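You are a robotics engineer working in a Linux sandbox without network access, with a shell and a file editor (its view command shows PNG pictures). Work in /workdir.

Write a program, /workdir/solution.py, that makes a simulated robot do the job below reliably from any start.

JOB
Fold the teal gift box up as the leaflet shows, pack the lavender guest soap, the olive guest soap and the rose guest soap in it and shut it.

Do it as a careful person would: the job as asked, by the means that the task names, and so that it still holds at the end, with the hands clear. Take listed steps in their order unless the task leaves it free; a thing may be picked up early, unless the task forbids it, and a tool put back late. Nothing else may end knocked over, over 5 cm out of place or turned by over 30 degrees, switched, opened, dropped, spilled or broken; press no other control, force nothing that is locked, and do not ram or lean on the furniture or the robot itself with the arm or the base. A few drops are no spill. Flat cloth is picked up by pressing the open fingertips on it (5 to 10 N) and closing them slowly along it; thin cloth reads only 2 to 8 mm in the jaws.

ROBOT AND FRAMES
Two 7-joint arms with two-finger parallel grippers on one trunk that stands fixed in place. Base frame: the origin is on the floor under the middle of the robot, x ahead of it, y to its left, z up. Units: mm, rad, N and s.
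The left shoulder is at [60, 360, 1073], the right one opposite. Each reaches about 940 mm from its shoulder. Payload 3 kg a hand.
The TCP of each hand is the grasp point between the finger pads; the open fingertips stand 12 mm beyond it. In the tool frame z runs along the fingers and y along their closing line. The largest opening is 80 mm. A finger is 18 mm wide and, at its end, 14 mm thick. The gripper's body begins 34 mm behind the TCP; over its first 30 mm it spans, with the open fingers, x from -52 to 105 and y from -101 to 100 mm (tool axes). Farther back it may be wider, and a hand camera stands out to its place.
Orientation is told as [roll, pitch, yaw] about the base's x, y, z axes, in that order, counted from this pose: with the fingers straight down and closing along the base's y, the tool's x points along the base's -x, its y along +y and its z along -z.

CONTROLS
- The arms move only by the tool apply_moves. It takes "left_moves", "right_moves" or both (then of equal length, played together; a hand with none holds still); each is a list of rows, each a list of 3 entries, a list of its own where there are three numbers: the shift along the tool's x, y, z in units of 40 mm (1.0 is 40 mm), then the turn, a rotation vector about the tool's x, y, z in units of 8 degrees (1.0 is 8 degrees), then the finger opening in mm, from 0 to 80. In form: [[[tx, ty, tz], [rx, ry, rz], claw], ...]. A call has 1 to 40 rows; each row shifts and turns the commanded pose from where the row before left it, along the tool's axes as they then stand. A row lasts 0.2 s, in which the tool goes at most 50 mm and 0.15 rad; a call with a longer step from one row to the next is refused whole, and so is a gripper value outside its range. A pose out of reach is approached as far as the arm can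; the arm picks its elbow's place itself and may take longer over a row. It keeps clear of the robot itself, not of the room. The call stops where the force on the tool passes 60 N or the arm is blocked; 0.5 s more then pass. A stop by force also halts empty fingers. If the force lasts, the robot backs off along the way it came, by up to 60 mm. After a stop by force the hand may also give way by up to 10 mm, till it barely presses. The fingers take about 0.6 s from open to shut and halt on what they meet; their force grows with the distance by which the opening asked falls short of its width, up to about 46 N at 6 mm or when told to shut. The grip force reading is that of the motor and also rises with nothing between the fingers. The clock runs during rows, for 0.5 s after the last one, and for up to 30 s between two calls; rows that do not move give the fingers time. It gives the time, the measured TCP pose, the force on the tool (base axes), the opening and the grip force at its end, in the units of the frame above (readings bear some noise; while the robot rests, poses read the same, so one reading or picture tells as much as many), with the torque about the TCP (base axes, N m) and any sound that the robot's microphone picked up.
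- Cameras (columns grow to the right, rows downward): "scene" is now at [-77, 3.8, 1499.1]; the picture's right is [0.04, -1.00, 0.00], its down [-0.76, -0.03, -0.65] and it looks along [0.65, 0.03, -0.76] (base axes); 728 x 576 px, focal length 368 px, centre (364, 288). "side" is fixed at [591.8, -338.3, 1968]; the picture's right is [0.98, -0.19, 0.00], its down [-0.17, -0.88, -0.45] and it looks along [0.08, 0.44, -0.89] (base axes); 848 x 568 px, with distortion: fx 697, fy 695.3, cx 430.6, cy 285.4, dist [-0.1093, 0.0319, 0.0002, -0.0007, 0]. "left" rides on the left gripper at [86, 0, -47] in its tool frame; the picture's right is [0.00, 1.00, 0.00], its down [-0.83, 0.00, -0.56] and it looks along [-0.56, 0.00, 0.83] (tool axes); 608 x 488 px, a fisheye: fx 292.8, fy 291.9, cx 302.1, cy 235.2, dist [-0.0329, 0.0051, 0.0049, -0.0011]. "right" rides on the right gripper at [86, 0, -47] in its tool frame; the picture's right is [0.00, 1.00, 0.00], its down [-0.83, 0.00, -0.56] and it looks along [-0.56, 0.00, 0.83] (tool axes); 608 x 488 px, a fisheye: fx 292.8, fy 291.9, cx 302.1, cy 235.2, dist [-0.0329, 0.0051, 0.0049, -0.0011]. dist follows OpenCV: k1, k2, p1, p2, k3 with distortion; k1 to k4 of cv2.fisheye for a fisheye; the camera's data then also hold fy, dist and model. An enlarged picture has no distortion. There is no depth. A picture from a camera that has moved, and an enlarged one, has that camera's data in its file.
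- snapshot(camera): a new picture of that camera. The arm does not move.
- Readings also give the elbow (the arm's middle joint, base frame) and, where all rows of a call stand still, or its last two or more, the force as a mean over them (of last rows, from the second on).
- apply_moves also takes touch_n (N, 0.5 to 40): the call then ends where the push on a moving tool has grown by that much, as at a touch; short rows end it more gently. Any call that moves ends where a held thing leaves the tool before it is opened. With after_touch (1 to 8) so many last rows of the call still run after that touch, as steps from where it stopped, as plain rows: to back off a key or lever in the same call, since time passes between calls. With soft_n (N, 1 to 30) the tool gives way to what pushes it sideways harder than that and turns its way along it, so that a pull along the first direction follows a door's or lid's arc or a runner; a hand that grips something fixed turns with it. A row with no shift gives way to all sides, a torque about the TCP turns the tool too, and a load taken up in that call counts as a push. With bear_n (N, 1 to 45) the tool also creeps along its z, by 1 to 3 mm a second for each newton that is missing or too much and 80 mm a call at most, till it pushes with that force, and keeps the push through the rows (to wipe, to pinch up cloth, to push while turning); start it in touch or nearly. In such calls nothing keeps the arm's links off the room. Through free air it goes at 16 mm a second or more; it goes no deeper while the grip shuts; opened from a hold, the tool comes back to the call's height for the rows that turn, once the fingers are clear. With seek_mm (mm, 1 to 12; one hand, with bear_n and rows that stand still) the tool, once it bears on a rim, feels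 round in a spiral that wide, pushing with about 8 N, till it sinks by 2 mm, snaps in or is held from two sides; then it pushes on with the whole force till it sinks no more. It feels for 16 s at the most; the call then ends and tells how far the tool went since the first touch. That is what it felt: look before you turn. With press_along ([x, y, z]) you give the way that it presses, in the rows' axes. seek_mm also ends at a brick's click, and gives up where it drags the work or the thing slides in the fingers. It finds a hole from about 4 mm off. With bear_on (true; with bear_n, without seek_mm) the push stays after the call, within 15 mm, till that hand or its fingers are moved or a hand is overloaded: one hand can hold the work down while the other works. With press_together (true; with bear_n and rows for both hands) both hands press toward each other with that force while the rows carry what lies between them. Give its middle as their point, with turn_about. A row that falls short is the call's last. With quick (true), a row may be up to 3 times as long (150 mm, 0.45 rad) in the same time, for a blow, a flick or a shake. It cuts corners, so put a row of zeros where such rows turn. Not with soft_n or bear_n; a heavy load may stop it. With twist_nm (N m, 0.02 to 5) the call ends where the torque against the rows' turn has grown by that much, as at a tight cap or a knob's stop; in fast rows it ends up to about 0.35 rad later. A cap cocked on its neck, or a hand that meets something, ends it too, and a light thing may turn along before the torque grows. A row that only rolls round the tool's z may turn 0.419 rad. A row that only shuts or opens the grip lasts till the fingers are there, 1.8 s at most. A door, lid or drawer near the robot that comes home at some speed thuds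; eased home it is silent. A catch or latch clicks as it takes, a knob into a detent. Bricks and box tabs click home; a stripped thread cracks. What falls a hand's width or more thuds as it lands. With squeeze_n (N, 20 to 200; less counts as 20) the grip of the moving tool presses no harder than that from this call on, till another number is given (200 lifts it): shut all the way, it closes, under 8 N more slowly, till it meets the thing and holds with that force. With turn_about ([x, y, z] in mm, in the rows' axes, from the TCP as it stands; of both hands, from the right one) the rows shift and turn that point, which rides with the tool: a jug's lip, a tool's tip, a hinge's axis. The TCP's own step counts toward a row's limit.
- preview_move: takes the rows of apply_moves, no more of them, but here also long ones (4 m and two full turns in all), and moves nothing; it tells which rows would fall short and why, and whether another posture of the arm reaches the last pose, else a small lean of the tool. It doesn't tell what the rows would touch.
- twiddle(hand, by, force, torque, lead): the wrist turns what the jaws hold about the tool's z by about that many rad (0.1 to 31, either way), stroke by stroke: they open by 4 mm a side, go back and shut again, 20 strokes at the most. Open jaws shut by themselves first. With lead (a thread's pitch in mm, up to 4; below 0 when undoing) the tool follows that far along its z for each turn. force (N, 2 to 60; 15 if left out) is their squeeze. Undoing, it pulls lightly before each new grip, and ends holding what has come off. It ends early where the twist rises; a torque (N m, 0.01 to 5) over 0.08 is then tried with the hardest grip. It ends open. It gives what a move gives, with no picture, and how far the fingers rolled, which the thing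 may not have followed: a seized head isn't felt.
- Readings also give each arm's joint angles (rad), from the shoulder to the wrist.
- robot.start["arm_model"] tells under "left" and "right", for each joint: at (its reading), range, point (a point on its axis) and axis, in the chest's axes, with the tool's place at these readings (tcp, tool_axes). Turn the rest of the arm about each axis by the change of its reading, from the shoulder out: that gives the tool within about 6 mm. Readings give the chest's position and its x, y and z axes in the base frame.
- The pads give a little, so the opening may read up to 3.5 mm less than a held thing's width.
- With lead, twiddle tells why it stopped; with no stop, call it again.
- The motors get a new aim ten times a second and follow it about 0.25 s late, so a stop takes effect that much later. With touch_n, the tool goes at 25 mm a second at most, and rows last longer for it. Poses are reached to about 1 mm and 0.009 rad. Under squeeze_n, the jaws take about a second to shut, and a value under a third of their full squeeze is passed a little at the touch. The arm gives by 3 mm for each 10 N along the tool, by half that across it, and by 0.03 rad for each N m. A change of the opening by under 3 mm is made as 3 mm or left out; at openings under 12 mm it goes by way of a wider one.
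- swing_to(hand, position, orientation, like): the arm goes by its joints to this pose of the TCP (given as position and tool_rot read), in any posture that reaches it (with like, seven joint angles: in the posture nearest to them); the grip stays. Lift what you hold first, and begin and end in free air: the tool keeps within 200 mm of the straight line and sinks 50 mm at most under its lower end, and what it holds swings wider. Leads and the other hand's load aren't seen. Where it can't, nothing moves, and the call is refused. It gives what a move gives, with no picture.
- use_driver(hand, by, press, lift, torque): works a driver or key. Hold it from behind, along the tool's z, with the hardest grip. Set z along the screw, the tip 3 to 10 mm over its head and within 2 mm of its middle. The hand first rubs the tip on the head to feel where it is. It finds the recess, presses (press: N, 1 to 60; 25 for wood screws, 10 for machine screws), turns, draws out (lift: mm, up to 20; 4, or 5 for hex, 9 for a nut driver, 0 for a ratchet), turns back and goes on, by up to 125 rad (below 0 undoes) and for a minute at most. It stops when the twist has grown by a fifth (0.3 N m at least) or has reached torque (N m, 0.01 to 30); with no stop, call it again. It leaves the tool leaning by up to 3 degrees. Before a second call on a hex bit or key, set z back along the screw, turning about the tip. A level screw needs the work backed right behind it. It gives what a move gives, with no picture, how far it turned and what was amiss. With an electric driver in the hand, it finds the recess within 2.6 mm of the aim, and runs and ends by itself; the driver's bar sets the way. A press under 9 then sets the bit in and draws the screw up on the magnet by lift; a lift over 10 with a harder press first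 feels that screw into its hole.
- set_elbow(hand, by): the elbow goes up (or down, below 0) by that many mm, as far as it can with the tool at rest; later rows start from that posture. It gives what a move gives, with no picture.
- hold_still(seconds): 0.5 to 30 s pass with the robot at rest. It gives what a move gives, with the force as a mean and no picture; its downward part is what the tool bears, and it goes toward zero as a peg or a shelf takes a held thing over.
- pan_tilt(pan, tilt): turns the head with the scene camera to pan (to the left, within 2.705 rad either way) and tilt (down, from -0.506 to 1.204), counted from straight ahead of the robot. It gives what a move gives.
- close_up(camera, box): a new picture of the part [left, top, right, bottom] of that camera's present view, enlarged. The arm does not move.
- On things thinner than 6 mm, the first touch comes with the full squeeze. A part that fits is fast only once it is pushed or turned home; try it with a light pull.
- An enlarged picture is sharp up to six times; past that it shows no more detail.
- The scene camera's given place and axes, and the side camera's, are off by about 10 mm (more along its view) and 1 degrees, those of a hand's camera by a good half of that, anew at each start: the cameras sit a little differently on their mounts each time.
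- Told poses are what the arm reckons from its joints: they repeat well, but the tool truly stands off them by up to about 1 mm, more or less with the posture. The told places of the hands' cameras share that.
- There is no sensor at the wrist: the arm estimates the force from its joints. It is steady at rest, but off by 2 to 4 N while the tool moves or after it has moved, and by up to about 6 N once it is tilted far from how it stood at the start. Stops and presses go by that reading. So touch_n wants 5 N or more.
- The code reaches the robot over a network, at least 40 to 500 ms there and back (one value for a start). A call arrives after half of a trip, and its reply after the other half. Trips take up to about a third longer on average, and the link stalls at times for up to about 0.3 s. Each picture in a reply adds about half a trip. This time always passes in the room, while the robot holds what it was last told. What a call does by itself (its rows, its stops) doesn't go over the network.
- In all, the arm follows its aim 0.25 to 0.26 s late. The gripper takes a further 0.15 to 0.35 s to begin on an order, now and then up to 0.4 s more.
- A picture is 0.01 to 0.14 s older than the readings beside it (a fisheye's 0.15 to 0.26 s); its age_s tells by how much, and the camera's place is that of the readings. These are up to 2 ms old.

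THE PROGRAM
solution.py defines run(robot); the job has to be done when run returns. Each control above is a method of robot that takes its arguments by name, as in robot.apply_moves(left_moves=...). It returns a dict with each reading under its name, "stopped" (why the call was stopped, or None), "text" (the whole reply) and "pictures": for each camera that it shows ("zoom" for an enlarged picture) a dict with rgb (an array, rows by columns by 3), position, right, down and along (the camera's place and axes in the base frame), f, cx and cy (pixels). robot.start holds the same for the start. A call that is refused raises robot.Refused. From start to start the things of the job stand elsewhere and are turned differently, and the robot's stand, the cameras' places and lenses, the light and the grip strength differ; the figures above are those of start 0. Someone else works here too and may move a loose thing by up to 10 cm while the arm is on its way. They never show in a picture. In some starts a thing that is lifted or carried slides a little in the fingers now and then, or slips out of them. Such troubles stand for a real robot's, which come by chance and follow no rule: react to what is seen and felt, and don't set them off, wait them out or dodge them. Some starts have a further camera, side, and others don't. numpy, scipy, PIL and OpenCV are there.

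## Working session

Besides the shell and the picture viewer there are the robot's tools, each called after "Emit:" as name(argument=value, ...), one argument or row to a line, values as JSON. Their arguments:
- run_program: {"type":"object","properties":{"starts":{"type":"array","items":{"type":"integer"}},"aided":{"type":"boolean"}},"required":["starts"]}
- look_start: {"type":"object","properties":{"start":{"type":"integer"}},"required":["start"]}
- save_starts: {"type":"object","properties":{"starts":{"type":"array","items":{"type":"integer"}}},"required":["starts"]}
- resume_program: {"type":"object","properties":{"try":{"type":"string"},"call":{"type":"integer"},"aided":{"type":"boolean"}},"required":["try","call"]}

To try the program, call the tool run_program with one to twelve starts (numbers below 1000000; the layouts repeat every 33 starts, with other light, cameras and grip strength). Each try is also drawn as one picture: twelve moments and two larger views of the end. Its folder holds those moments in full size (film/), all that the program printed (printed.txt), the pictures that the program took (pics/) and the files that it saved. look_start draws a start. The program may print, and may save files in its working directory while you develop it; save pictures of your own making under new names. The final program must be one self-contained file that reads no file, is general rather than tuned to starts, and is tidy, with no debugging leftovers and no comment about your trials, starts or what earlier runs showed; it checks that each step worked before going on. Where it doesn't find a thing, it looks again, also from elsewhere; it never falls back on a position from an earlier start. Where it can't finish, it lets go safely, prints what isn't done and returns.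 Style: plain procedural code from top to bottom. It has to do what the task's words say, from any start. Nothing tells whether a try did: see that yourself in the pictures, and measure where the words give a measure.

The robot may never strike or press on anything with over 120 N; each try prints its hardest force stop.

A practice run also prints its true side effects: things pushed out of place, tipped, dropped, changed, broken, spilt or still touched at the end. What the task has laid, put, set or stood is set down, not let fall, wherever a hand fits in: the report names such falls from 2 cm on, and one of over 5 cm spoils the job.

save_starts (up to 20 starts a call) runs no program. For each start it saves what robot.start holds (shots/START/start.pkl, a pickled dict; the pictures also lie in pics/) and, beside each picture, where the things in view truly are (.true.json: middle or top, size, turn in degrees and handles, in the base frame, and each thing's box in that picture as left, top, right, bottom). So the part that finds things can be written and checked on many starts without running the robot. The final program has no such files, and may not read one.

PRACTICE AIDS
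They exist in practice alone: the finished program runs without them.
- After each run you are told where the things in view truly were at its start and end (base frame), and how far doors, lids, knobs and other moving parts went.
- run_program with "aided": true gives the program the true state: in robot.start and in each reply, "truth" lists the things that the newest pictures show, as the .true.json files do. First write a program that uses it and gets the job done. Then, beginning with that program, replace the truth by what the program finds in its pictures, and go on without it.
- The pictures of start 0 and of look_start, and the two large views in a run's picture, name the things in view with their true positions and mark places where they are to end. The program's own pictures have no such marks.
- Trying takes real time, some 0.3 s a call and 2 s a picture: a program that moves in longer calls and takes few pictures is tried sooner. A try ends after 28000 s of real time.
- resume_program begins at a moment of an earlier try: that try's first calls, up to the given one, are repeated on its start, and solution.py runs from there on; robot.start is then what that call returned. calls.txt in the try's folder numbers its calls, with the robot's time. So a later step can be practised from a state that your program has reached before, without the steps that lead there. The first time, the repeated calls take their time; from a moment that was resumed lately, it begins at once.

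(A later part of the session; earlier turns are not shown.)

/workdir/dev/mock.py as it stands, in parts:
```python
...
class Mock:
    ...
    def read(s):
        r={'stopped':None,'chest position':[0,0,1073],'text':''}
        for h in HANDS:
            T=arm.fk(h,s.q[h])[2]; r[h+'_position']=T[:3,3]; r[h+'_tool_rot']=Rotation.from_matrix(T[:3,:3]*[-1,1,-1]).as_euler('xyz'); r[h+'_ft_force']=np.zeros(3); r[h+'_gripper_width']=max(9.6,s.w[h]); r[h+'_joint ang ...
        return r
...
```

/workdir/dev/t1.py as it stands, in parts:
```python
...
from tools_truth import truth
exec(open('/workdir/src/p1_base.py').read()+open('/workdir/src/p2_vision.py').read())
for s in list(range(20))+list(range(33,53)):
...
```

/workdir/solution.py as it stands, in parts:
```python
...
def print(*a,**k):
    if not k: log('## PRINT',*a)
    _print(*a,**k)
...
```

```bash
cd /workdir && grep 'moved?' runs/078_start682/log.txt; cat > f.sh <<'E'
#!/bin/bash
cd /workdir; python - <<'F'
import glob,ast,re
s=''.join(open(f).read().strip('\n')+'\n\n\n' for f in sorted(glob.glob('src/p*.py'))).rstrip('\n')+'\n'
open('solution.py','w').write(s); t=ast.parse(s)
print(s.count('\n'),'lines; long:',[i+1 for i,l in enumerate(s.split('\n')) if len(l)>120])
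names=[n.name for n in t.body if isinstance(n,(ast.FunctionDef,ast.ClassDef))]+[x.id for n in t.body if isinstance(n,ast.Assign) for x in n.targets]
print('unused',[n for n in names if len(re.findall(rf'\b{n}\b',s))<2],'dups',{n for n in names if names.count(n)>1})
for f in ast.walk(t):
    if isinstance(f,ast.FunctionDef):
        st={n.id for n in ast.walk(f) if isinstance(n,ast.Name) and isinstance(n.ctx,ast.Store)}|{a.arg for a in f.args.args}; ld={n.id for n in ast.walk(f) if isinstance(n,ast.Name) and isinstance(n.ctx,ast.Load)}
        if st-ld-{'_'}: print('unused local',f.name,st-ld)
        if st&set(names): print('shadows',f.name,st&set(names))
print([l for l in s.split('\n') if re.search(r'open\(|truth|pickle|debug|TODO',l)])
F
E
chmod +x f.sh; ./f.sh; grep -n '#' solution.py | grep -v -- '-----' | cut -c1-150; ls pics | head -40
```

```text
## moved? 0.04 0.8275798355556924
## moved? 0.46987951807228917 0.9937080056252929
## moved? 0.5061728395061729 0.9907647769550082
## moved? 0.5825242718446602 0.9919680760740364
1610 lines; long: []
unused ['run'] dups set()
shadows match_outline {'outward'}
[]
19:ELBOW_OUT = {"left": 42, "right": 18}  # leaves room between the wrists where both hands work on the box
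21:TIP = (0.0, 0.0, 12.0)  # between the fingertips, in the tool's frame
24:TOUCH_GAP = 0.6  # how far the hand gives way after it has stopped at a touch
26:S = SimpleNamespace()  # the robot, its last readings and what is known of the things
82:LID_CREASE = np.array([0.0, 61.7, 49.5])  # with the back wall up
83:FRONT = -58.0  # y of the middle of the finished front wall
85:BACK_BEND = 42.5  # the angle that the back wall springs back to from square
86:KEPT_BEND = 0.58  # the part of a deep bend that stays when the card springs back
87:BALANCE = np.array([0.0, 46.0, 0.0])  # the flat blank's centre of mass
194:        # Under a load the tool stands off its aim, and the next rows count from the aim.
278:    if swivel and angles[1] < 0:  # the shoulder's three joints give the same posture in two ways
329:TEAL_RATIO = 1.42  # the box's green and blue are over this many times its red
422:    half = np.array(block["size"]) / 2 - 0.7  # its edges are rounded
453:    if shape is box_faces:  # the card's cut edges are brown, and hide the outline where they lie before it
463:    # The edge itself lies at the middle of the field's fall.
549:BOARD_BORDER = 50  # the soaps' board, which looks much like the table, reaches this far beyond them
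551:REACH_PER_DEGREE = 3.2  # what the fingertips gain in reach when the wrist leans back
552:# Points on the blank's edge to push at, with the heading into the card.
556:# What each stage needs: the box's yaw against the arms' line of approach, and points of the box's plan
557:# that have to be free, to lie on the table, and to be within reach of each wrist.
782:        S.unchecked.setdefault("back wall", BACK_BEND)  # it sags under the open lid's weight
854:EDGE_GIVE = 2  # how far the card's edge yields to the fingertips
962:            # The arc widens a little, so that the pressure eases and the card does not buckle.
1068:    # The inner finger carries the walls up till the outer one is behind the front wall.
1076:    # An ear that the inner wall has drawn in blocks it, and springs back when the wall is eased.
1083:    # The robot may stop by itself where the inner wall's edge slides off the finger's pad.
1093:    # The tabs drag on the floor. Rocking the hand as it squeezes lifts the inner wall and lets them slide.
1102:    # With a light squeeze the fingers slide down the front wall and draw the inner wall along.
1119:TUCKED_IN = 25  # with the flap behind the front wall, the lid stands out of the box's outline by less than this
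1245:    slit = np.ones((2 * int(5 / size) + 1,) * 2)  # covers the lettering and the dark gap round the lid
1276:# Tints are the logarithms of red and of blue over green.
1279:SURROUNDINGS = [(0.17, -0.25), (0.18, -0.5), (0, 0), (-0.67, 0), (-0.35, 0)]  # wood, grey things and the box
1283:BETWEEN_EARS = 30  # farther from the box's middle, opening fingers would wedge against a back ear
1330:    tint[glaring, 0] = SOAPS["rose"][0]  # these places are redder than the camera can show
1340:        # A soap's shaded sides can have another soap's colour, so only its neighbours' colours bound it.
1502:    # A soap that was taken at a slant comes down on one edge and settles away from the camera.
a.png
a1.12.png
a1.png
avg.npy
b.png
cal0.pkl
cal18.pkl
cal2.pkl
cal3.pkl
cal37.pkl
cal44.pkl
cal47.pkl
cal6.pkl
cal7.pkl
cal9.pkl
m0.png
m12.png
m18.png
m6.png
tints.npy
```

```bash
cd /workdir && python - <<'E'
import re
s=open('src/p2_vision.py').read(); open('src/p2_vision.py','w').write(re.sub(r'\boutward\b','normals',s))
E
./f.sh; ls runs/001*/pics runs/002*/pics | head -20; cp -r src src_bak_078
```

```text
1610 lines; long: []
unused ['run'] dups set()
[]
runs/002_start0/pics:
000_left.json
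000_left.png
000_right.json
000_right.png
000_scene.json
000_scene.png
000_side.json
000_side.png
001_zoom.json
001_zoom.png
002_zoom.json
002_zoom.png
003_zoom.json
003_zoom.png
005_zoom.json
005_zoom.png
006_zoom.json
006_zoom.png
008_zoom.jsonls: cannot access 'runs/001*/pics': No such file or directory
```

View /workdir/runs/002_start0/pics/001_zoom.png

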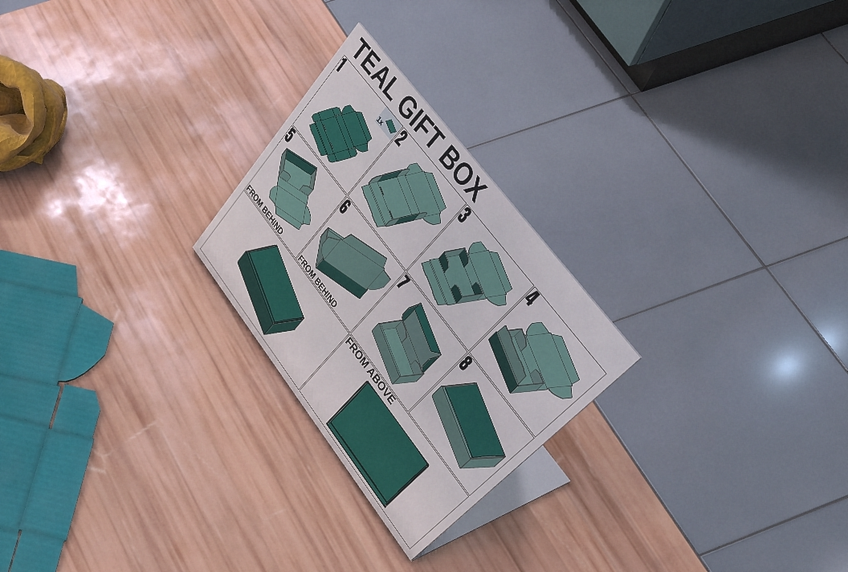

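Emit:
run_program(
  starts=[25,26,27,28,29,30,31,32,684,727],
)

```text
start 25: the program ran to its end; ended at 1220 s after 568 calls; force stops 0; side effects: none; picture: runs/079_start25/film.png
truly, at the start (base frame, mm): teal gift box middle [676.0, 58.0, 736.0], turned 2.0 degrees; lavender guest soap middle [627.0, -171.0, 755.0], turned -170.0 degrees; teal gift box inside top [676.0, 60.0, 738.0], turned 2.0 degrees; olive guest soap middle [635.0, -243.0, 755.0], turned -173.0 degrees; rose guest soap middle [643.0, -314.0, 755.0], turned -176.0 degrees; hand towel middle [513.0, -522.0, 1168.0], its own corners [[394.0, -497.0, 1040.0], [624.0, -561.0, 1041.0], [628.0, -538.0, 1050.0], [400.0, -487.0, 1051.0]], 6% lying open; teal gift box lid middle [672.0, 224.0, 736.0], turned to -0.0 degrees (shut 90.0, open 0.0); teal gift box lid flap middle [670.0, 300.0, 736.0], turned to 0.0 degrees (shut 90.0, open 0.0); teal gift box left lid wing middle [562.0, 224.0, 736.0], turned to 0.0 degrees (shut 90.0, open 0.0); soap drying board middle [635.0, -243.0, 740.0], turned -173.0 degrees; teal gift box back wall middle [674.0, 144.0, 736.0], turned to -0.0 degrees (shut 90.0, open 0.0); teal gift box right lid wing middle [781.0, 230.0, 736.0], turned to 0.0 degrees (shut 90.0, open 0.0); teal gift box left back ear middle [553.0, 140.0, 736.0], turned to 0.0 degrees (shut 90.0, open 0.0); teal gift box right back ear middle [794.0, 147.0, 736.0], turned to 0.0 degrees (shut 90.0, open 0.0); teal gift box left side middle [555.0, 55.0, 736.0], turned to 0.0 degrees (shut 90.0, open 0.0); teal gift box right side middle [797.0, 61.0, 736.0], turned to 0.0 degrees (shut 90.0, open 0.0)
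truly, at the end (base frame, mm): teal gift box middle [599.0, 55.0, 736.0], turned -15.0 degrees; lavender guest soap middle [640.0, 51.0, 748.0], turned 74.0 degrees; teal gift box inside top [600.0, 57.0, 738.0], turned -15.0 degrees; olive guest soap middle [598.0, 62.0, 748.0], turned 75.0 degrees; rose guest soap middle [556.0, 73.0, 748.0], turned 74.0 degrees; hand towel middle [485.0, -535.0, 1167.0], its own corners [[364.0, -516.0, 1040.0], [597.0, -569.0, 1041.0], [603.0, -544.0, 1050.0], [370.0, -503.0, 1050.0]], 6% lying open
truly, parts that move: teal gift box lid turns from 90 (shut) to 0 (open) degrees: -0 at the start, -0.4 to 95.5 on the way, 95.5 at the end; teal gift box lid flap turns from 90 (shut) to 0 (open) degrees: 0 at the start, 0 to 114.5 on the way, 84.2 at the end; teal gift box left lid wing turns from 90 (shut) to 0 (open) degrees: 0 at the start, 0 to 172 on the way, 99.7 at the end; teal gift box back wall turns from 90 (shut) to 0 (open) degrees: -0 at the start, -0.4 to 90.5 on the way, 87.6 at the end; teal gift box right lid wing turns from 90 (shut) to 0 (open) degrees: 0 at the start, 0 to 170.6 on the way, 96.7 at the end; teal gift box left back ear turns from 90 (shut) to 0 (open) degrees: 0 at the start, 0 to 149.2 on the way, 89.5 at the end; teal gift box right back ear turns from 90 (shut) to 0 (open) degrees: 0 at the start, 0 to 149.5 on the way, 89.5 at the end; teal gift box left side turns from 90 (shut) to 0 (open) degrees: 0 at the start, 0 to 133.5 on the way, 89.8 at the end
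The box is folded, packed and shut.

start 26: the program ran to its end; ended at 1057 s after 502 calls; force stops 0; side effects: none; picture: runs/079_start26/film.png
truly, at the start (base frame, mm): teal gift box middle [621.0, 178.0, 736.0], turned -81.0 degrees; lavender guest soap middle [809.0, -26.0, 755.0], turned 136.0 degrees; teal gift box inside top [623.0, 178.0, 737.0], turned -81.0 degrees; olive guest soap middle [756.0, -75.0, 755.0], turned 133.0 degrees; rose guest soap middle [703.0, -124.0, 755.0], turned 130.0 degrees; hand towel middle [675.0, -394.0, 1167.0], its own corners [[555.0, -411.0, 1039.0], [793.0, -392.0, 1041.0], [789.0, -369.0, 1049.0], [557.0, -400.0, 1050.0]], 6% lying open; teal gift box left front ear middle [515.0, 282.0, 736.0], turned to -0.0 degrees (shut 90.0, open 0.0); teal gift box left side middle [601.0, 297.0, 736.0], turned to 0.0 degrees (shut 90.0, open 0.0); teal gift box inner wall middle [483.0, 155.0, 736.0], turned to -0.0 degrees (shut 90.0, open 0.0); teal gift box wall top middle [509.0, 159.0, 736.0], turned to -0.0 degrees (shut 90.0, open 0.0); teal gift box front wall middle [536.0, 164.0, 736.0], turned to -0.0 degrees (shut 90.0, open 0.0); teal gift box left back ear middle [685.0, 311.0, 736.0], turned to 0.0 degrees (shut 90.0, open 0.0); teal gift box back wall middle [706.0, 192.0, 736.0], turned to -0.0 degrees (shut 90.0, open 0.0); teal gift box right front ear middle [555.0, 44.0, 736.0], turned to -0.0 degrees (shut 90.0, open 0.0); soap drying board middle [756.0, -75.0, 739.0], turned 133.0 degrees; teal gift box right side middle [641.0, 59.0, 736.0], turned to 0.0 degrees (shut 90.0, open 0.0)
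truly, at the end (base frame, mm): teal gift box middle [563.0, 92.0, 736.0], turned 9.0 degrees; lavender guest soap middle [604.0, 106.0, 748.0], turned 98.0 degrees; teal gift box inside top [563.0, 94.0, 737.0], turned 9.0 degrees; olive guest soap middle [561.0, 100.0, 748.0], turned 99.0 degrees; rose guest soap middle [521.0, 94.0, 748.0], turned 98.0 degrees; hand towel middle [675.0, -394.0, 1167.0], its own corners [[555.0, -411.0, 1039.0], [793.0, -392.0, 1041.0], [789.0, -369.0, 1049.0], [557.0, -400.0, 1050.0]], 6% lying open
truly, parts that move: teal gift box left front ear turns from 90 (shut) to 0 (open) degrees: -0 at the start, -0 to 125.5 on the way, 89.6 at the end; teal gift box left side turns from 90 (shut) to 0 (open) degrees: 0 at the start, 0 to 134 on the way, 89.8 at the end; teal gift box inner wall turns from 90 (shut) to 0 (open) degrees: -0 at the start, -0.9 to 108.1 on the way, 88.1 at the end; teal gift box wall top turns from 90 (shut) to 0 (open) degrees: -0 at the start, -0.5 to 97.9 on the way, 91.1 at the end; teal gift box front wall turns from 90 (shut) to 0 (open) degrees: -0 at the start, -0 to 90.5 on the way, 89.4 at the end; teal gift box left back ear turns from 90 (shut) to 0 (open) degrees: 0 at the start, 0 to 148.8 on the way, 89.4 at the end; teal gift box back wall turns from 90 (shut) to 0 (open) degrees: -0 at the start, -0.6 to 90.5 on the way, 87.6 at the end; teal gift box right front ear turns from 90 (shut) to 0 (open) degrees: -0 at the start, -1 to 129.7 on the way, 89.6 at the end
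The box is folded, packed and shut.

start 27: the program ran to its end; ended at 1113 s after 550 calls; force stops 1, the hardest at 60 N; side effects: none; picture: runs/079_start27/film.png
truly, at the start (base frame, mm): teal gift box middle [548.0, 308.0, 739.0], turned -32.0 degrees; lavender guest soap middle [579.0, 71.0, 758.0], turned -102.0 degrees; teal gift box inside top [549.0, 309.0, 741.0], turned -32.0 degrees; olive guest soap middle [649.0, 52.0, 758.0], turned -105.0 degrees; rose guest soap middle [718.0, 33.0, 758.0], turned -108.0 degrees; hand towel middle [644.0, -289.0, 1171.0], its own corners [[525.0, -311.0, 1043.0], [762.0, -281.0, 1044.0], [756.0, -259.0, 1053.0], [526.0, -300.0, 1054.0]], 6% lying open; teal gift box left side middle [446.0, 372.0, 739.0], turned to 0.0 degrees (shut 90.0, open 0.0); teal gift box left back ear middle [491.0, 444.0, 739.0], turned to 0.0 degrees (shut 90.0, open 0.0); teal gift box left front ear middle [400.0, 298.0, 739.0], turned to -0.0 degrees (shut 90.0, open 0.0); soap drying board middle [649.0, 52.0, 743.0], turned -105.0 degrees; teal gift box back wall middle [594.0, 381.0, 739.0], turned to -0.0 degrees (shut 90.0, open 0.0); teal gift box front wall middle [503.0, 235.0, 739.0], turned to -0.0 degrees (shut 90.0, open 0.0); teal gift box wall top middle [488.0, 212.0, 739.0], turned to -0.0 degrees (shut 90.0, open 0.0); teal gift box left lid wing middle [545.0, 509.0, 739.0], turned to 0.0 degrees (shut 90.0, open 0.0); teal gift box inner wall middle [474.0, 189.0, 739.0], turned to -0.0 degrees (shut 90.0, open 0.0); teal gift box lid middle [636.0, 449.0, 739.0], turned to -0.0 degrees (shut 90.0, open 0.0)
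truly, at the end (base frame, mm): teal gift box middle [470.0, 244.0, 739.0], turned 5.0 degrees; lavender guest soap middle [511.0, 255.0, 751.0], turned -85.0 degrees; teal gift box inside top [470.0, 245.0, 741.0], turned 5.0 degrees; olive guest soap middle [471.0, 251.0, 751.0], turned -85.0 degrees; rose guest soap middle [430.0, 247.0, 751.0], turned -85.0 degrees; hand towel middle [644.0, -289.0, 1171.0], its own corners [[525.0, -311.0, 1043.0], [762.0, -281.0, 1044.0], [756.0, -259.0, 1053.0], [526.0, -300.0, 1054.0]], 6% lying open; teal gift box left back ear middle [396.0, 295.0, 763.0], turned to 89.6 degrees (shut 90.0, open 0.0); teal gift box back wall middle [465.0, 306.0, 764.0], turned to 87.6 degrees (shut 90.0, open 0.0); teal gift box lid middle [470.0, 251.0, 784.0], turned to 95.7 degrees (shut 90.0, open 0.0); teal gift box left lid wing middle [381.0, 240.0, 767.0], turned to 99.5 degrees (shut 90.0, open 0.0); teal gift box left side middle [374.0, 234.0, 764.0], turned to 89.8 degrees (shut 90.0, open 0.0); teal gift box right back ear middle [534.0, 308.0, 763.0], turned to 89.6 degrees (shut 90.0, open 0.0); teal gift box wall top middle [476.0, 185.0, 788.0], turned to 88.7 degrees (shut 90.0, open 0.0); teal gift box right lid wing middle [560.0, 257.0, 766.0], turned to 95.7 degrees (shut 90.0, open 0.0); teal gift box left front ear middle [409.0, 179.0, 764.0], turned to 89.6 degrees (shut 90.0, open 0.0); teal gift box right side middle [567.0, 253.0, 764.0], turned to 89.8 degrees (shut 90.0, open 0.0)
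truly, parts that move: teal gift box left side turns from 90 (shut) to 0 (open) degrees: 0 at the start, 0 to 133.4 on the way, 89.8 at the end; teal gift box left back ear turns from 90 (shut) to 0 (open) degrees: 0 at the start, 0 to 150.2 on the way, 89.6 at the end; teal gift box left front ear turns from 90 (shut) to 0 (open) degrees: -0 at the start, -0 to 128.9 on the way, 89.6 at the end; teal gift box back wall turns from 90 (shut) to 0 (open) degrees: -0 at the start, -0.7 to 90.5 on the way, 87.6 at the end; teal gift box front wall turns from 90 (shut) to 0 (open) degrees: -0 at the start, -0 to 94.4 on the way, 89.4 at the end; teal gift box wall top turns from 90 (shut) to 0 (open) degrees: -0 at the start, -0.7 to 96.6 on the way, 88.7 at the end; teal gift box left lid wing turns from 90 (shut) to 0 (open) degrees: 0 at the start, 0 to 171.1 on the way, 99.5 at the end; teal gift box inner wall turns from 90 (shut) to 0 (open) degrees: -0 at the start, -1.1 to 109.5 on the way, 90.4 at the end
fold_wing: the left hand came down on something
fold_wing: the fingers did not catch the card's edge
The box is folded, packed and shut.

start 28: the program ran to its end; ended at 1130 s after 520 calls; force stops 0; side effects: none; picture: runs/079_start28/film.png
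truly, at the start (base frame, mm): teal gift box middle [691.0, 135.0, 743.0], turned -40.0 degrees; lavender guest soap middle [661.0, -167.0, 762.0], turned 60.0 degrees; teal gift box inside top [692.0, 136.0, 744.0], turned -40.0 degrees; olive guest soap middle [600.0, -128.0, 762.0], turned 57.0 degrees; rose guest soap middle [540.0, -89.0, 762.0], turned 54.0 degrees; soap drying board middle [600.0, -128.0, 746.0], turned 57.0 degrees; teal gift box left side middle [598.0, 213.0, 743.0], turned to 0.0 degrees (shut 90.0, open 0.0); teal gift box left front ear middle [542.0, 146.0, 743.0], turned to -0.0 degrees (shut 90.0, open 0.0); hand towel middle [591.0, -427.0, 1174.0], its own corners [[470.0, -423.0, 1046.0], [708.0, -445.0, 1048.0], [707.0, -421.0, 1056.0], [474.0, -412.0, 1057.0]], 6% lying open; teal gift box left back ear middle [654.0, 278.0, 743.0], turned to 0.0 degrees (shut 90.0, open 0.0); teal gift box right front ear middle [726.0, -9.0, 743.0], turned to -0.0 degrees (shut 90.0, open 0.0); teal gift box inner wall middle [600.0, 28.0, 743.0], turned to -0.0 degrees (shut 90.0, open 0.0); teal gift box front wall middle [635.0, 70.0, 743.0], turned to -0.0 degrees (shut 90.0, open 0.0); teal gift box wall top middle [618.0, 49.0, 743.0], turned to -0.0 degrees (shut 90.0, open 0.0); teal gift box back wall middle [746.0, 201.0, 743.0], turned to -0.0 degrees (shut 90.0, open 0.0); teal gift box left lid wing middle [716.0, 335.0, 743.0], turned to 0.0 degrees (shut 90.0, open 0.0)
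truly, at the end (base frame, mm): teal gift box middle [561.0, 134.0, 743.0], turned 0.0 degrees; lavender guest soap middle [603.0, 140.0, 755.0], turned 90.0 degrees; teal gift box inside top [561.0, 135.0, 744.0], turned 0.0 degrees; olive guest soap middle [560.0, 141.0, 755.0], turned -92.0 degrees; rose guest soap middle [519.0, 140.0, 755.0], turned -91.0 degrees; hand towel middle [591.0, -427.0, 1174.0], its own corners [[470.0, -423.0, 1046.0], [708.0, -445.0, 1048.0], [707.0, -421.0, 1056.0], [474.0, -412.0, 1057.0]], 6% lying open; teal gift box left back ear middle [491.0, 193.0, 767.0], turned to 89.5 degrees (shut 90.0, open 0.0)
truly, parts that move: teal gift box left side turns from 90 (shut) to 0 (open) degrees: 0 at the start, 0 to 133.4 on the way, 89.8 at the end; teal gift box left front ear turns from 90 (shut) to 0 (open) degrees: -0 at the start, -0 to 126.1 on the way, 89.6 at the end; teal gift box left back ear turns from 90 (shut) to 0 (open) degrees: 0 at the start, 0 to 148 on the way, 89.5 at the end; teal gift box right front ear turns from 90 (shut) to 0 (open) degrees: -0 at the start, -0 to 131.3 on the way, 89.6 at the end; teal gift box inner wall turns from 90 (shut) to 0 (open) degrees: -0 at the start, -0.3 to 109.7 on the way, 89.1 at the end; teal gift box front wall turns from 90 (shut) to 0 (open) degrees: -0 at the start, -0 to 92.3 on the way, 89.4 at the end; teal gift box wall top turns from 90 (shut) to 0 (open) degrees: -0 at the start, -0.1 to 98.3 on the way, 90 at the end; teal gift box back wall turns from 90 (shut) to 0 (open) degrees: -0 at the start, -0.5 to 90.5 on the way, 87.6 at the end
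pack_soap: the fingers did not get the olive soap
The box is folded, packed and shut.

start 29: the program ran to its end; ended at 366 s after 169 calls; force stops 0; side effects: none; picture: runs/079_start29/film.png
truly, at the start (base frame, mm): teal gift box middle [603.0, 430.0, 734.0], turned 48.0 degrees; lavender guest soap middle [666.0, 162.0, 753.0], turned -152.0 degrees; teal gift box inside top [602.0, 431.0, 735.0], turned 48.0 degrees; olive guest soap middle [696.0, 96.0, 753.0], turned -155.0 degrees; rose guest soap middle [726.0, 31.0, 753.0], turned -158.0 degrees; teal gift box left lid wing middle [404.0, 462.0, 734.0], turned to 0.0 degrees (shut 90.0, open 0.0); teal gift box left back ear middle [459.0, 398.0, 734.0], turned to 0.0 degrees (shut 90.0, open 0.0); teal gift box back wall middle [539.0, 488.0, 734.0], turned to -0.0 degrees (shut 90.0, open 0.0); teal gift box lid middle [480.0, 542.0, 734.0], turned to -0.0 degrees (shut 90.0, open 0.0); teal gift box left side middle [522.0, 341.0, 734.0], turned to 0.0 degrees (shut 90.0, open 0.0); teal gift box lid flap middle [423.0, 593.0, 734.0], turned to 0.0 degrees (shut 90.0, open 0.0); teal gift box right lid wing middle [551.0, 625.0, 734.0], turned to 0.0 degrees (shut 90.0, open 0.0); teal gift box right back ear middle [621.0, 577.0, 734.0], turned to 0.0 degrees (shut 90.0, open 0.0); teal gift box left front ear middle [587.0, 282.0, 734.0], turned to -0.0 degrees (shut 90.0, open 0.0); teal gift box front wall middle [666.0, 373.0, 734.0], turned to -0.0 degrees (shut 90.0, open 0.0); hand towel middle [689.0, -209.0, 1165.0], its own corners [[573.0, -243.0, 1037.0], [806.0, -190.0, 1039.0], [798.0, -168.0, 1047.0], [573.0, -232.0, 1048.0]], 6% lying open
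truly, at the end (base frame, mm): teal gift box middle [426.0, 410.0, 734.0], turned -75.0 degrees; lavender guest soap middle [666.0, 162.0, 753.0], turned -152.0 degrees; teal gift box inside top [428.0, 411.0, 735.0], turned -75.0 degrees; olive guest soap middle [696.0, 96.0, 753.0], turned -155.0 degrees; rose guest soap middle [726.0, 31.0, 753.0], turned -158.0 degrees; teal gift box left front ear middle [311.0, 505.0, 734.0], turned to 0.0 degrees (shut 90.0, open 0.0); teal gift box left side middle [396.0, 527.0, 734.0], turned to -0.0 degrees (shut 90.0, open 0.0); teal gift box front wall middle [343.0, 388.0, 734.0], turned to -0.0 degrees (shut 90.0, open 0.0); teal gift box wall top middle [317.0, 381.0, 734.0], turned to -0.0 degrees (shut 90.0, open 0.0); teal gift box inner wall middle [291.0, 375.0, 734.0], turned to -0.0 degrees (shut 90.0, open 0.0); teal gift box left back ear middle [478.0, 548.0, 734.0], turned to 0.0 degrees (shut 90.0, open 0.0); teal gift box back wall middle [509.0, 432.0, 734.0], turned to -0.0 degrees (shut 90.0, open 0.0); teal gift box left lid wing middle [562.0, 559.0, 734.0], turned to 0.0 degrees (shut 90.0, open 0.0); teal gift box right front ear middle [372.0, 271.0, 734.0], turned to 0.0 degrees (shut 90.0, open 0.0); teal gift box right side middle [457.0, 293.0, 734.0], turned to -0.0 degrees (shut 90.0, open 0.0); teal gift box lid middle [587.0, 452.0, 734.0], turned to 0.0 degrees (shut 90.0, open 0.0)
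truly, parts that move: teal gift box left lid wing turns from 90 (shut) to 0 (open) degrees: 0 at the start, 0 to 0 on the way, 0 at the end; teal gift box left back ear turns from 90 (shut) to 0 (open) degrees: 0 at the start, 0 to 0 on the way, 0 at the end; teal gift box back wall turns from 90 (shut) to 0 (open) degrees: -0 at the start, -0 to -0 on the way, -0 at the end; teal gift box lid turns from 90 (shut) to 0 (open) degrees: -0 at the start, -0 to -0 on the way, 0 at the end; teal gift box left side turns from 90 (shut) to 0 (open) degrees: 0 at the start, 0 to 0 on the way, -0 at the end; teal gift box lid flap turns from 90 (shut) to 0 (open) degrees: 0 at the start, 0 to 0 on the way, -0 at the end; teal gift box right lid wing turns from 90 (shut) to 0 (open) degrees: 0 at the start, 0 to 0 on the way, 0 at the end; teal gift box right back ear turns from 90 (shut) to 0 (open) degrees: 0 at the start, 0 to 0 on the way, 0 at the end
place_blank: the left hand did not get where it was sent (it fell short)
place_blank: the left hand did not get where it was sent (it fell short)
place_blank: the left hand did not get where it was sent (it fell short)
place_blank: the left hand did not get where it was sent (it fell short)
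Not done: bringing the box within reach, folding the left side, folding the right side, folding the left ears, folding the right ears, rolling the front wall, turning the box, folding the back wall, laying the lid on the table, folding a wing, folding a wing, folding the flap, standing the box on its floor, firming the tabs, packing the lavender soap, packing the olive soap, packing the rose soap, checking that all soaps are in, shutting the lid

start 30: the program ran to its end; ended at 1024 s after 491 calls; force stops 0; side effects: none; picture: runs/079_start30/film.png
truly, at the start (base frame, mm): teal gift box middle [602.0, -52.0, 737.0], turned -124.0 degrees; lavender guest soap middle [432.0, -271.0, 756.0], turned -123.0 degrees; teal gift box inside top [604.0, -53.0, 739.0], turned -124.0 degrees; olive guest soap middle [491.0, -314.0, 756.0], turned -126.0 degrees; rose guest soap middle [549.0, -356.0, 756.0], turned -129.0 degrees; hand towel middle [455.0, -639.0, 1168.0], its own corners [[335.0, -620.0, 1040.0], [568.0, -671.0, 1042.0], [571.0, -648.0, 1050.0], [341.0, -610.0, 1052.0]], 6% lying open; soap drying board middle [491.0, -314.0, 741.0], turned -126.0 degrees; teal gift box front wall middle [532.0, -4.0, 737.0], turned to -0.0 degrees (shut 90.0, open 0.0); teal gift box left front ear middle [598.0, 96.0, 737.0], turned to -0.0 degrees (shut 90.0, open 0.0); teal gift box left side middle [671.0, 47.0, 737.0], turned to 0.0 degrees (shut 90.0, open 0.0); teal gift box wall top middle [509.0, 12.0, 737.0], turned to -0.0 degrees (shut 90.0, open 0.0); teal gift box inner wall middle [487.0, 27.0, 737.0], turned to -0.0 degrees (shut 90.0, open 0.0); teal gift box back wall middle [673.0, -101.0, 737.0], turned to -0.0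 degrees (shut 90.0, open 0.0); teal gift box left back ear middle [741.0, -1.0, 737.0], turned to 0.0 degrees (shut 90.0, open 0.0); teal gift box right front ear middle [462.0, -102.0, 737.0], turned to -0.0 degrees (shut 90.0, open 0.0); teal gift box right side middle [534.0, -152.0, 737.0], turned to 0.0 degrees (shut 90.0, open 0.0)
truly, at the end (base frame, mm): teal gift box middle [599.0, -55.0, 737.0], turned -6.0 degrees; lavender guest soap middle [641.0, -52.0, 749.0], turned -97.0 degrees; teal gift box inside top [599.0, -53.0, 739.0], turned -6.0 degrees; olive guest soap middle [598.0, -46.0, 749.0], turned -97.0 degrees; rose guest soap middle [556.0, -41.0, 749.0], turned 83.0 degrees; hand towel middle [455.0, -639.0, 1168.0], its own corners [[335.0, -620.0, 1040.0], [568.0, -671.0, 1042.0], [571.0, -648.0, 1050.0], [341.0, -610.0, 1052.0]], 6% lying open; soap drying board middle [491.0, -314.0, 741.0], turned -126.0 degrees; teal gift box left front ear middle [525.0, -105.0, 761.0], turned to 89.6 degrees (shut 90.0, open 0.0); teal gift box wall top middle [592.0, -113.0, 785.0], turned to 89.6 degrees (shut 90.0, open 0.0); teal gift box left side middle [503.0, -44.0, 761.0], turned to 89.7 degrees (shut 90.0, open 0.0)
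truly, parts that move: teal gift box front wall turns from 90 (shut) to 0 (open) degrees: -0 at the start, -0 to 90.6 on the way, 89.4 at the end; teal gift box left front ear turns from 90 (shut) to 0 (open) degrees: -0 at the start, -0 to 131.5 on the way, 89.6 at the end; teal gift box left side turns from 90 (shut) to 0 (open) degrees: 0 at the start, 0 to 133.9 on the way, 89.7 at the end; teal gift box wall top turns from 90 (shut) to 0 (open) degrees: -0 at the start, -0.6 to 97.6 on the way, 89.6 at the end; teal gift box inner wall turns from 90 (shut) to 0 (open) degrees: -0 at the start, -1.1 to 111.8 on the way, 89.6 at the end; teal gift box back wall turns from 90 (shut) to 0 (open) degrees: -0 at the start, -0.5 to 90.5 on the way, 87.6 at the end; teal gift box left back ear turns from 90 (shut) to 0 (open) degrees: 0 at the start, 0 to 148.7 on the way, 89.5 at the end; teal gift box right front ear turns from 90 (shut) to 0 (open) degrees: -0 at the start, -0 to 129.2 on the way, 89.6 at the end
pack_soap: the fingers did not get the olive soap
The box is folded, packed and shut.

start 31: the program ran to its end; ended at 968 s after 490 calls; force stops 0; side effects: none; picture: runs/079_start31/film.png
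truly, at the start (base frame, mm): teal gift box middle [480.0, 136.0, 746.0], turned -99.0 degrees; lavender guest soap middle [604.0, -171.0, 765.0], turned 110.0 degrees; teal gift box inside top [482.0, 136.0, 747.0], turned -99.0 degrees; olive guest soap middle [535.0, -192.0, 765.0], turned 107.0 degrees; rose guest soap middle [466.0, -213.0, 765.0], turned 104.0 degrees; hand towel middle [527.0, -481.0, 1177.0], its own corners [[406.0, -482.0, 1049.0], [644.0, -493.0, 1051.0], [643.0, -470.0, 1059.0], [409.0, -471.0, 1060.0]], 6% lying open; teal gift box left lid wing middle [664.0, 218.0, 746.0], turned to 0.0 degrees (shut 90.0, open 0.0); teal gift box lid middle [644.0, 110.0, 746.0], turned to -0.0 degrees (shut 90.0, open 0.0); teal gift box lid flap middle [719.0, 99.0, 746.0], turned to 0.0 degrees (shut 90.0, open 0.0); teal gift box left back ear middle [583.0, 242.0, 746.0], turned to 0.0 degrees (shut 90.0, open 0.0); teal gift box back wall middle [565.0, 123.0, 746.0], turned to -0.0 degrees (shut 90.0, open 0.0); soap drying board middle [535.0, -192.0, 749.0], turned 107.0 degrees; teal gift box right lid wing middle [630.0, 2.0, 746.0], turned to 0.0 degrees (shut 90.0, open 0.0); teal gift box left side middle [499.0, 256.0, 746.0], turned to 0.0 degrees (shut 90.0, open 0.0); teal gift box right back ear middle [546.0, 4.0, 746.0], turned to 0.0 degrees (shut 90.0, open 0.0); teal gift box right side middle [461.0, 17.0, 746.0], turned to 0.0 degrees (shut 90.0, open 0.0)
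truly, at the end (base frame, mm): teal gift box middle [551.0, 90.0, 746.0], turned 6.0 degrees; lavender guest soap middle [589.0, 101.0, 758.0], turned 95.0 degrees; teal gift box inside top [551.0, 91.0, 747.0], turned 6.0 degrees; olive guest soap middle [546.0, 100.0, 758.0], turned 94.0 degrees; rose guest soap middle [505.0, 94.0, 758.0], turned 94.0 degrees; hand towel middle [523.0, -484.0, 1177.0], its own corners [[401.0, -487.0, 1050.0], [640.0, -496.0, 1051.0], [639.0, -472.0, 1059.0], [405.0, -475.0, 1060.0]], 6% lying open; soap drying board middle [535.0, -192.0, 749.0], turned 107.0 degrees
truly, parts that move: teal gift box left lid wing turns from 90 (shut) to 0 (open) degrees: 0 at the start, 0 to 169.6 on the way, 99 at the end; teal gift box lid turns from 90 (shut) to 0 (open) degrees: -0 at the start, -0.5 to 93.4 on the way, 93.4 at the end; teal gift box lid flap turns from 90 (shut) to 0 (open) degrees: 0 at the start, 0 to 114.3 on the way, 86.5 at the end; teal gift box left back ear turns from 90 (shut) to 0 (open) degrees: 0 at the start, 0 to 150.3 on the way, 89.5 at the end; teal gift box back wall turns from 90 (shut) to 0 (open) degrees: -0 at the start, -0.7 to 90.5 on the way, 88.9 at the end; teal gift box right lid wing turns from 90 (shut) to 0 (open) degrees: 0 at the start, 0 to 169.9 on the way, 96.5 at the end; teal gift box left side turns from 90 (shut) to 0 (open) degrees: 0 at the start, 0 to 130.7 on the way, 89.5 at the end; teal gift box right back ear turns from 90 (shut) to 0 (open) degrees: 0 at the start, 0 to 150.3 on the way, 89.5 at the end
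fold_wing: the left hand came down on something
The box is folded, packed and shut.

start 32: the program ran to its end; ended at 1113 s after 511 calls; force stops 0; side effects: none; picture: runs/079_start32/film.png
truly, at the start (base frame, mm): teal gift box middle [677.0, 38.0, 737.0], turned -9.0 degrees; lavender guest soap middle [615.0, -229.0, 756.0], turned 158.0 degrees; teal gift box inside top [678.0, 39.0, 738.0], turned -9.0 degrees; olive guest soap middle [584.0, -294.0, 756.0], turned 155.0 degrees; rose guest soap middle [553.0, -359.0, 756.0], turned 152.0 degrees; hand towel middle [529.0, -573.0, 1168.0], its own corners [[410.0, -553.0, 1040.0], [643.0, -607.0, 1042.0], [645.0, -584.0, 1050.0], [415.0, -543.0, 1051.0]], 6% lying open; teal gift box left lid wing middle [595.0, 221.0, 737.0], turned to 0.0 degrees (shut 90.0, open 0.0); teal gift box left back ear middle [571.0, 140.0, 737.0], turned to 0.0 degrees (shut 90.0, open 0.0); teal gift box lid middle [703.0, 202.0, 737.0], turned to -0.0 degrees (shut 90.0, open 0.0); teal gift box back wall middle [691.0, 122.0, 737.0], turned to -0.0 degrees (shut 90.0, open 0.0); teal gift box lid flap middle [715.0, 277.0, 737.0], turned to 0.0 degrees (shut 90.0, open 0.0); teal gift box left side middle [558.0, 56.0, 737.0], turned to 0.0 degrees (shut 90.0, open 0.0); teal gift box right lid wing middle [812.0, 188.0, 737.0], turned to 0.0 degrees (shut 90.0, open 0.0); teal gift box right back ear middle [809.0, 103.0, 737.0], turned to 0.0 degrees (shut 90.0, open 0.0); soap drying board middle [584.0, -294.0, 740.0], turned 155.0 degrees; teal gift box left front ear middle [545.0, -30.0, 737.0], turned to -0.0 degrees (shut 90.0, open 0.0)
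truly, at the end (base frame, mm): teal gift box middle [637.0, 9.0, 737.0], turned -7.0 degrees; lavender guest soap middle [677.0, 14.0, 749.0], turned 83.0 degrees; teal gift box inside top [637.0, 11.0, 738.0], turned -7.0 degrees; olive guest soap middle [632.0, 19.0, 749.0], turned 83.0 degrees; rose guest soap middle [590.0, 23.0, 749.0], turned 83.0 degrees; hand towel middle [529.0, -573.0, 1168.0], its own corners [[410.0, -553.0, 1040.0], [643.0, -607.0, 1042.0], [645.0, -584.0, 1050.0], [415.0, -543.0, 1051.0]], 6% lying open; soap drying board middle [584.0, -294.0, 740.0], turned 155.0 degrees
truly, parts that move: teal gift box left lid wing turns from 90 (shut) to 0 (open) degrees: 0 at the start, 0 to 169.1 on the way, 98 at the end; teal gift box left back ear turns from 90 (shut) to 0 (open) degrees: 0 at the start, 0 to 149.8 on the way, 89.4 at the end; teal gift box lid turns from 90 (shut) to 0 (open) degrees: -0 at the start, -0.6 to 94.8 on the way, 94.8 at the end; teal gift box back wall turns from 90 (shut) to 0 (open) degrees: -0 at the start, -0.6 to 90.5 on the way, 87.6 at the end; teal gift box lid flap turns from 90 (shut) to 0 (open) degrees: 0 at the start, 0 to 114.9 on the way, 84.9 at the end; teal gift box left side turns from 90 (shut) to 0 (open) degrees: 0 at the start, 0 to 132.3 on the way, 89.6 at the end; teal gift box right lid wing turns from 90 (shut) to 0 (open) degrees: 0 at the start, 0 to 169.6 on the way, 97.8 at the end; teal gift box right back ear turns from 90 (shut) to 0 (open) degrees: 0 at the start, -0.2 to 150.1 on the way, 89.4 at the end
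The box is folded, packed and shut.

start 684: the program ran to its end; ended at 1267 s after 568 calls; force stops 0; side effects: none; picture: runs/079_start684/film.png
truly, at the start (base frame, mm): teal gift box middle [554.0, 115.0, 750.0], turned -106.0 degrees; lavender guest soap middle [486.0, -263.0, 769.0], turned -18.0 degrees; teal gift box inside top [556.0, 114.0, 751.0], turned -106.0 degrees; olive guest soap middle [511.0, -196.0, 769.0], turned -21.0 degrees; rose guest soap middle [537.0, -128.0, 769.0], turned -24.0 degrees; hand towel middle [557.0, -469.0, 1181.0], its own corners [[436.0, -474.0, 1053.0], [675.0, -479.0, 1055.0], [672.0, -456.0, 1063.0], [439.0, -463.0, 1064.0]], 6% lying open; soap drying board middle [511.0, -196.0, 753.0], turned -21.0 degrees; teal gift box left side middle [587.0, 231.0, 750.0], turned to 0.0 degrees (shut 90.0, open 0.0); teal gift box left back ear middle [669.0, 207.0, 750.0], turned to 0.0 degrees (shut 90.0, open 0.0); teal gift box left front ear middle [503.0, 255.0, 750.0], turned to -0.0 degrees (shut 90.0, open 0.0); teal gift box back wall middle [636.0, 91.0, 750.0], turned to -0.0 degrees (shut 90.0, open 0.0); teal gift box front wall middle [472.0, 138.0, 750.0], turned to -0.0 degrees (shut 90.0, open 0.0); teal gift box left lid wing middle [747.0, 173.0, 750.0], turned to 0.0 degrees (shut 90.0, open 0.0); teal gift box wall top middle [445.0, 146.0, 750.0], turned to -0.0 degrees (shut 90.0, open 0.0); teal gift box inner wall middle [419.0, 153.0, 750.0], turned to -0.0 degrees (shut 90.0, open 0.0); teal gift box right back ear middle [603.0, -25.0, 750.0], turned to 0.0 degrees (shut 90.0, open 0.0)
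truly, at the end (base frame, mm): teal gift box middle [561.0, 109.0, 750.0], turned 0.0 degrees; lavender guest soap middle [601.0, 121.0, 762.0], turned -90.0 degrees; teal gift box inside top [561.0, 111.0, 751.0], turned 0.0 degrees; olive guest soap middle [559.0, 118.0, 762.0], turned -90.0 degrees; rose guest soap middle [518.0, 120.0, 762.0], turned -90.0 degrees; teal gift box inner wall middle [561.0, 30.0, 797.0], turned to 67.9 degrees (shut 90.0, open 0.0); teal gift box wall top middle [561.0, 9.0, 782.0], turned to 46.6 degrees (shut 90.0, open 0.0); teal gift box front wall middle [561.0, 29.0, 764.0], turned to 37.4 degrees (shut 90.0, open 0.0); teal gift box left front ear middle [489.0, 44.0, 778.0], turned to 76.2 degrees (shut 90.0, open 0.0); teal gift box right front ear middle [633.0, 45.0, 778.0], turned to 76.3 degrees (shut 90.0, open 0.0); teal gift box lid flap middle [561.0, 178.0, 904.0], turned to 76.1 degrees (shut 90.0, open 0.0); teal gift box left side middle [461.0, 109.0, 774.0], turned to 81.8 degrees (shut 90.0, open 0.0); teal gift box right side middle [661.0, 110.0, 774.0], turned to 81.8 degrees (shut 90.0, open 0.0); teal gift box lid middle [561.0, 199.0, 844.0], turned to 41.3 degrees (shut 90.0, open 0.0); teal gift box left lid wing middle [472.0, 182.0, 846.0], turned to 99.2 degrees (shut 90.0, open 0.0); teal gift box right lid wing middle [650.0, 182.0, 846.0], turned to 97.4 degrees (shut 90.0, open 0.0)
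truly, parts that move: teal gift box left side turns from 90 (shut) to 0 (open) degrees: 0 at the start, 0 to 134 on the way, 81.8 at the end; teal gift box left back ear turns from 90 (shut) to 0 (open) degrees: 0 at the start, 0 to 149.5 on the way, 85.6 at the end; teal gift box left front ear turns from 90 (shut) to 0 (open) degrees: -0 at the start, -0 to 128.3 on the way, 76.2 at the end; teal gift box back wall turns from 90 (shut) to 0 (open) degrees: -0 at the start, -0.6 to 90.5 on the way, 50.8 at the end; teal gift box front wall turns from 90 (shut) to 0 (open) degrees: -0 at the start, -0 to 95.1 on the way, 37.4 at the end; teal gift box left lid wing turns from 90 (shut) to 0 (open) degrees: 0 at the start, 0 to 170.2 on the way, 99.2 at the end; teal gift box wall top turns from 90 (shut) to 0 (open) degrees: -0 at the start, -0 to 84.3 on the way, 46.6 at the end; teal gift box inner wall turns from 90 (shut) to 0 (open) degrees: -0 at the start, -0 to 118.4 on the way, 67.9 at the end
shut_lid: the lid did not stay shut
shut_lid: the right hand came down on something
shut_lid: the right hand came down on something
shut_lid: the right hand came down on something
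Not done: shutting the lid

start 727: the program ran to its end; ended at 1003 s after 501 calls; force stops 0; side effects: none; picture: runs/079_start727/film.png
truly, at the start (base frame, mm): teal gift box middle [531.0, 290.0, 748.0], turned -78.0 degrees; lavender guest soap middle [476.0, -48.0, 767.0], turned -125.0 degrees; teal gift box inside top [532.0, 291.0, 749.0], turned -78.0 degrees; olive guest soap middle [533.0, -92.0, 767.0], turned -128.0 degrees; rose guest soap middle [589.0, -137.0, 767.0], turned -131.0 degrees; teal gift box left front ear middle [420.0, 389.0, 748.0], turned to -0.0 degrees (shut 90.0, open 0.0); teal gift box left side middle [505.0, 408.0, 748.0], turned to 0.0 degrees (shut 90.0, open 0.0); teal gift box front wall middle [447.0, 272.0, 748.0], turned to -0.0 degrees (shut 90.0, open 0.0); teal gift box wall top middle [420.0, 266.0, 748.0], turned to -0.0 degrees (shut 90.0, open 0.0); teal gift box inner wall middle [394.0, 260.0, 748.0], turned to -0.0 degrees (shut 90.0, open 0.0); hand towel middle [634.0, -367.0, 1179.0], its own corners [[516.0, -393.0, 1051.0], [751.0, -354.0, 1053.0], [745.0, -332.0, 1061.0], [517.0, -382.0, 1062.0]], 6% lying open; soap drying board middle [533.0, -92.0, 751.0], turned -128.0 degrees; teal gift box left back ear middle [588.0, 426.0, 748.0], turned to 0.0 degrees (shut 90.0, open 0.0); teal gift box back wall middle [614.0, 308.0, 748.0], turned to -0.0 degrees (shut 90.0, open 0.0); teal gift box right front ear middle [471.0, 154.0, 748.0], turned to -0.0 degrees (shut 90.0, open 0.0); teal gift box right side middle [556.0, 172.0, 748.0], turned to 0.0 degrees (shut 90.0, open 0.0)
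truly, at the end (base frame, mm): teal gift box middle [473.0, 197.0, 748.0], turned 10.0 degrees; lavender guest soap middle [512.0, 210.0, 760.0], turned 99.0 degrees; teal gift box inside top [472.0, 199.0, 749.0], turned 10.0 degrees; olive guest soap middle [470.0, 201.0, 760.0], turned 99.0 degrees; rose guest soap middle [434.0, 196.0, 760.0], turned 99.0 degrees; hand towel middle [634.0, -367.0, 1179.0], its own corners [[516.0, -393.0, 1051.0], [751.0, -354.0, 1053.0], [745.0, -332.0, 1061.0], [517.0, -382.0, 1062.0]], 6% lying open; teal gift box left back ear middle [394.0, 243.0, 772.0], turned to 89.4 degrees (shut 90.0, open 0.0); teal gift box back wall middle [462.0, 259.0, 772.0], turned to 87.6 degrees (shut 90.0, open 0.0); teal gift box right back ear middle [531.0, 267.0, 772.0], turned to 89.5 degrees (shut 90.0, open 0.0); teal gift box lid middle [471.0, 204.0, 793.0], turned to 95.7 degrees (shut 90.0, open 0.0); teal gift box left lid wing middle [384.0, 187.0, 775.0], turned to 99.8 degrees (shut 90.0, open 0.0); teal gift box left side middle [377.0, 181.0, 772.0], turned to 89.8 degrees (shut 90.0, open 0.0); teal gift box right lid wing middle [560.0, 218.0, 775.0], turned to 98.5 degrees (shut 90.0, open 0.0); soap drying board middle [533.0, -92.0, 751.0], turned -128.0 degrees; small yellow t-shirt middle [600.0, 723.0, 777.0], its own corners (two of the hem, then the upper outer ends) [[550.0, 697.0, 748.0], [550.0, 760.0, 748.0], [564.0, 813.0, 747.0], [647.0, 714.0, 747.0]], the middle of its top edge [579.0, 771.0, 780.0], 21% lying open; teal gift box right side middle [568.0, 214.0, 772.0], turned to 89.8 degrees (shut 90.0, open 0.0)
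truly, parts that move: teal gift box left front ear turns from 90 (shut) to 0 (open) degrees: -0 at the start, -1.5 to 124.3 on the way, 89.6 at the end; teal gift box left side turns from 90 (shut) to 0 (open) degrees: 0 at the start, 0 to 135.1 on the way, 89.8 at the end; teal gift box front wall turns from 90 (shut) to 0 (open) degrees: -0 at the start, -0 to 90.6 on the way, 89.4 at the end; teal gift box wall top turns from 90 (shut) to 0 (open) degrees: -0 at the start, -0 to 98.5 on the way, 90.6 at the end; teal gift box inner wall turns from 90 (shut) to 0 (open) degrees: -0 at the start, -0 to 110.4 on the way, 88.5 at the end; teal gift box left back ear turns from 90 (shut) to 0 (open) degrees: 0 at the start, -1.5 to 150 on the way, 89.4 at the end; teal gift box back wall turns from 90 (shut) to 0 (open) degrees: -0 at the start, -0.6 to 90.5 on the way, 87.6 at the end; teal gift box right front ear turns from 90 (shut) to 0 (open) degrees: -0 at the start, -0.3 to 126.5 on the way, 89.6 at the end
The box is folded, packed and shut.
```

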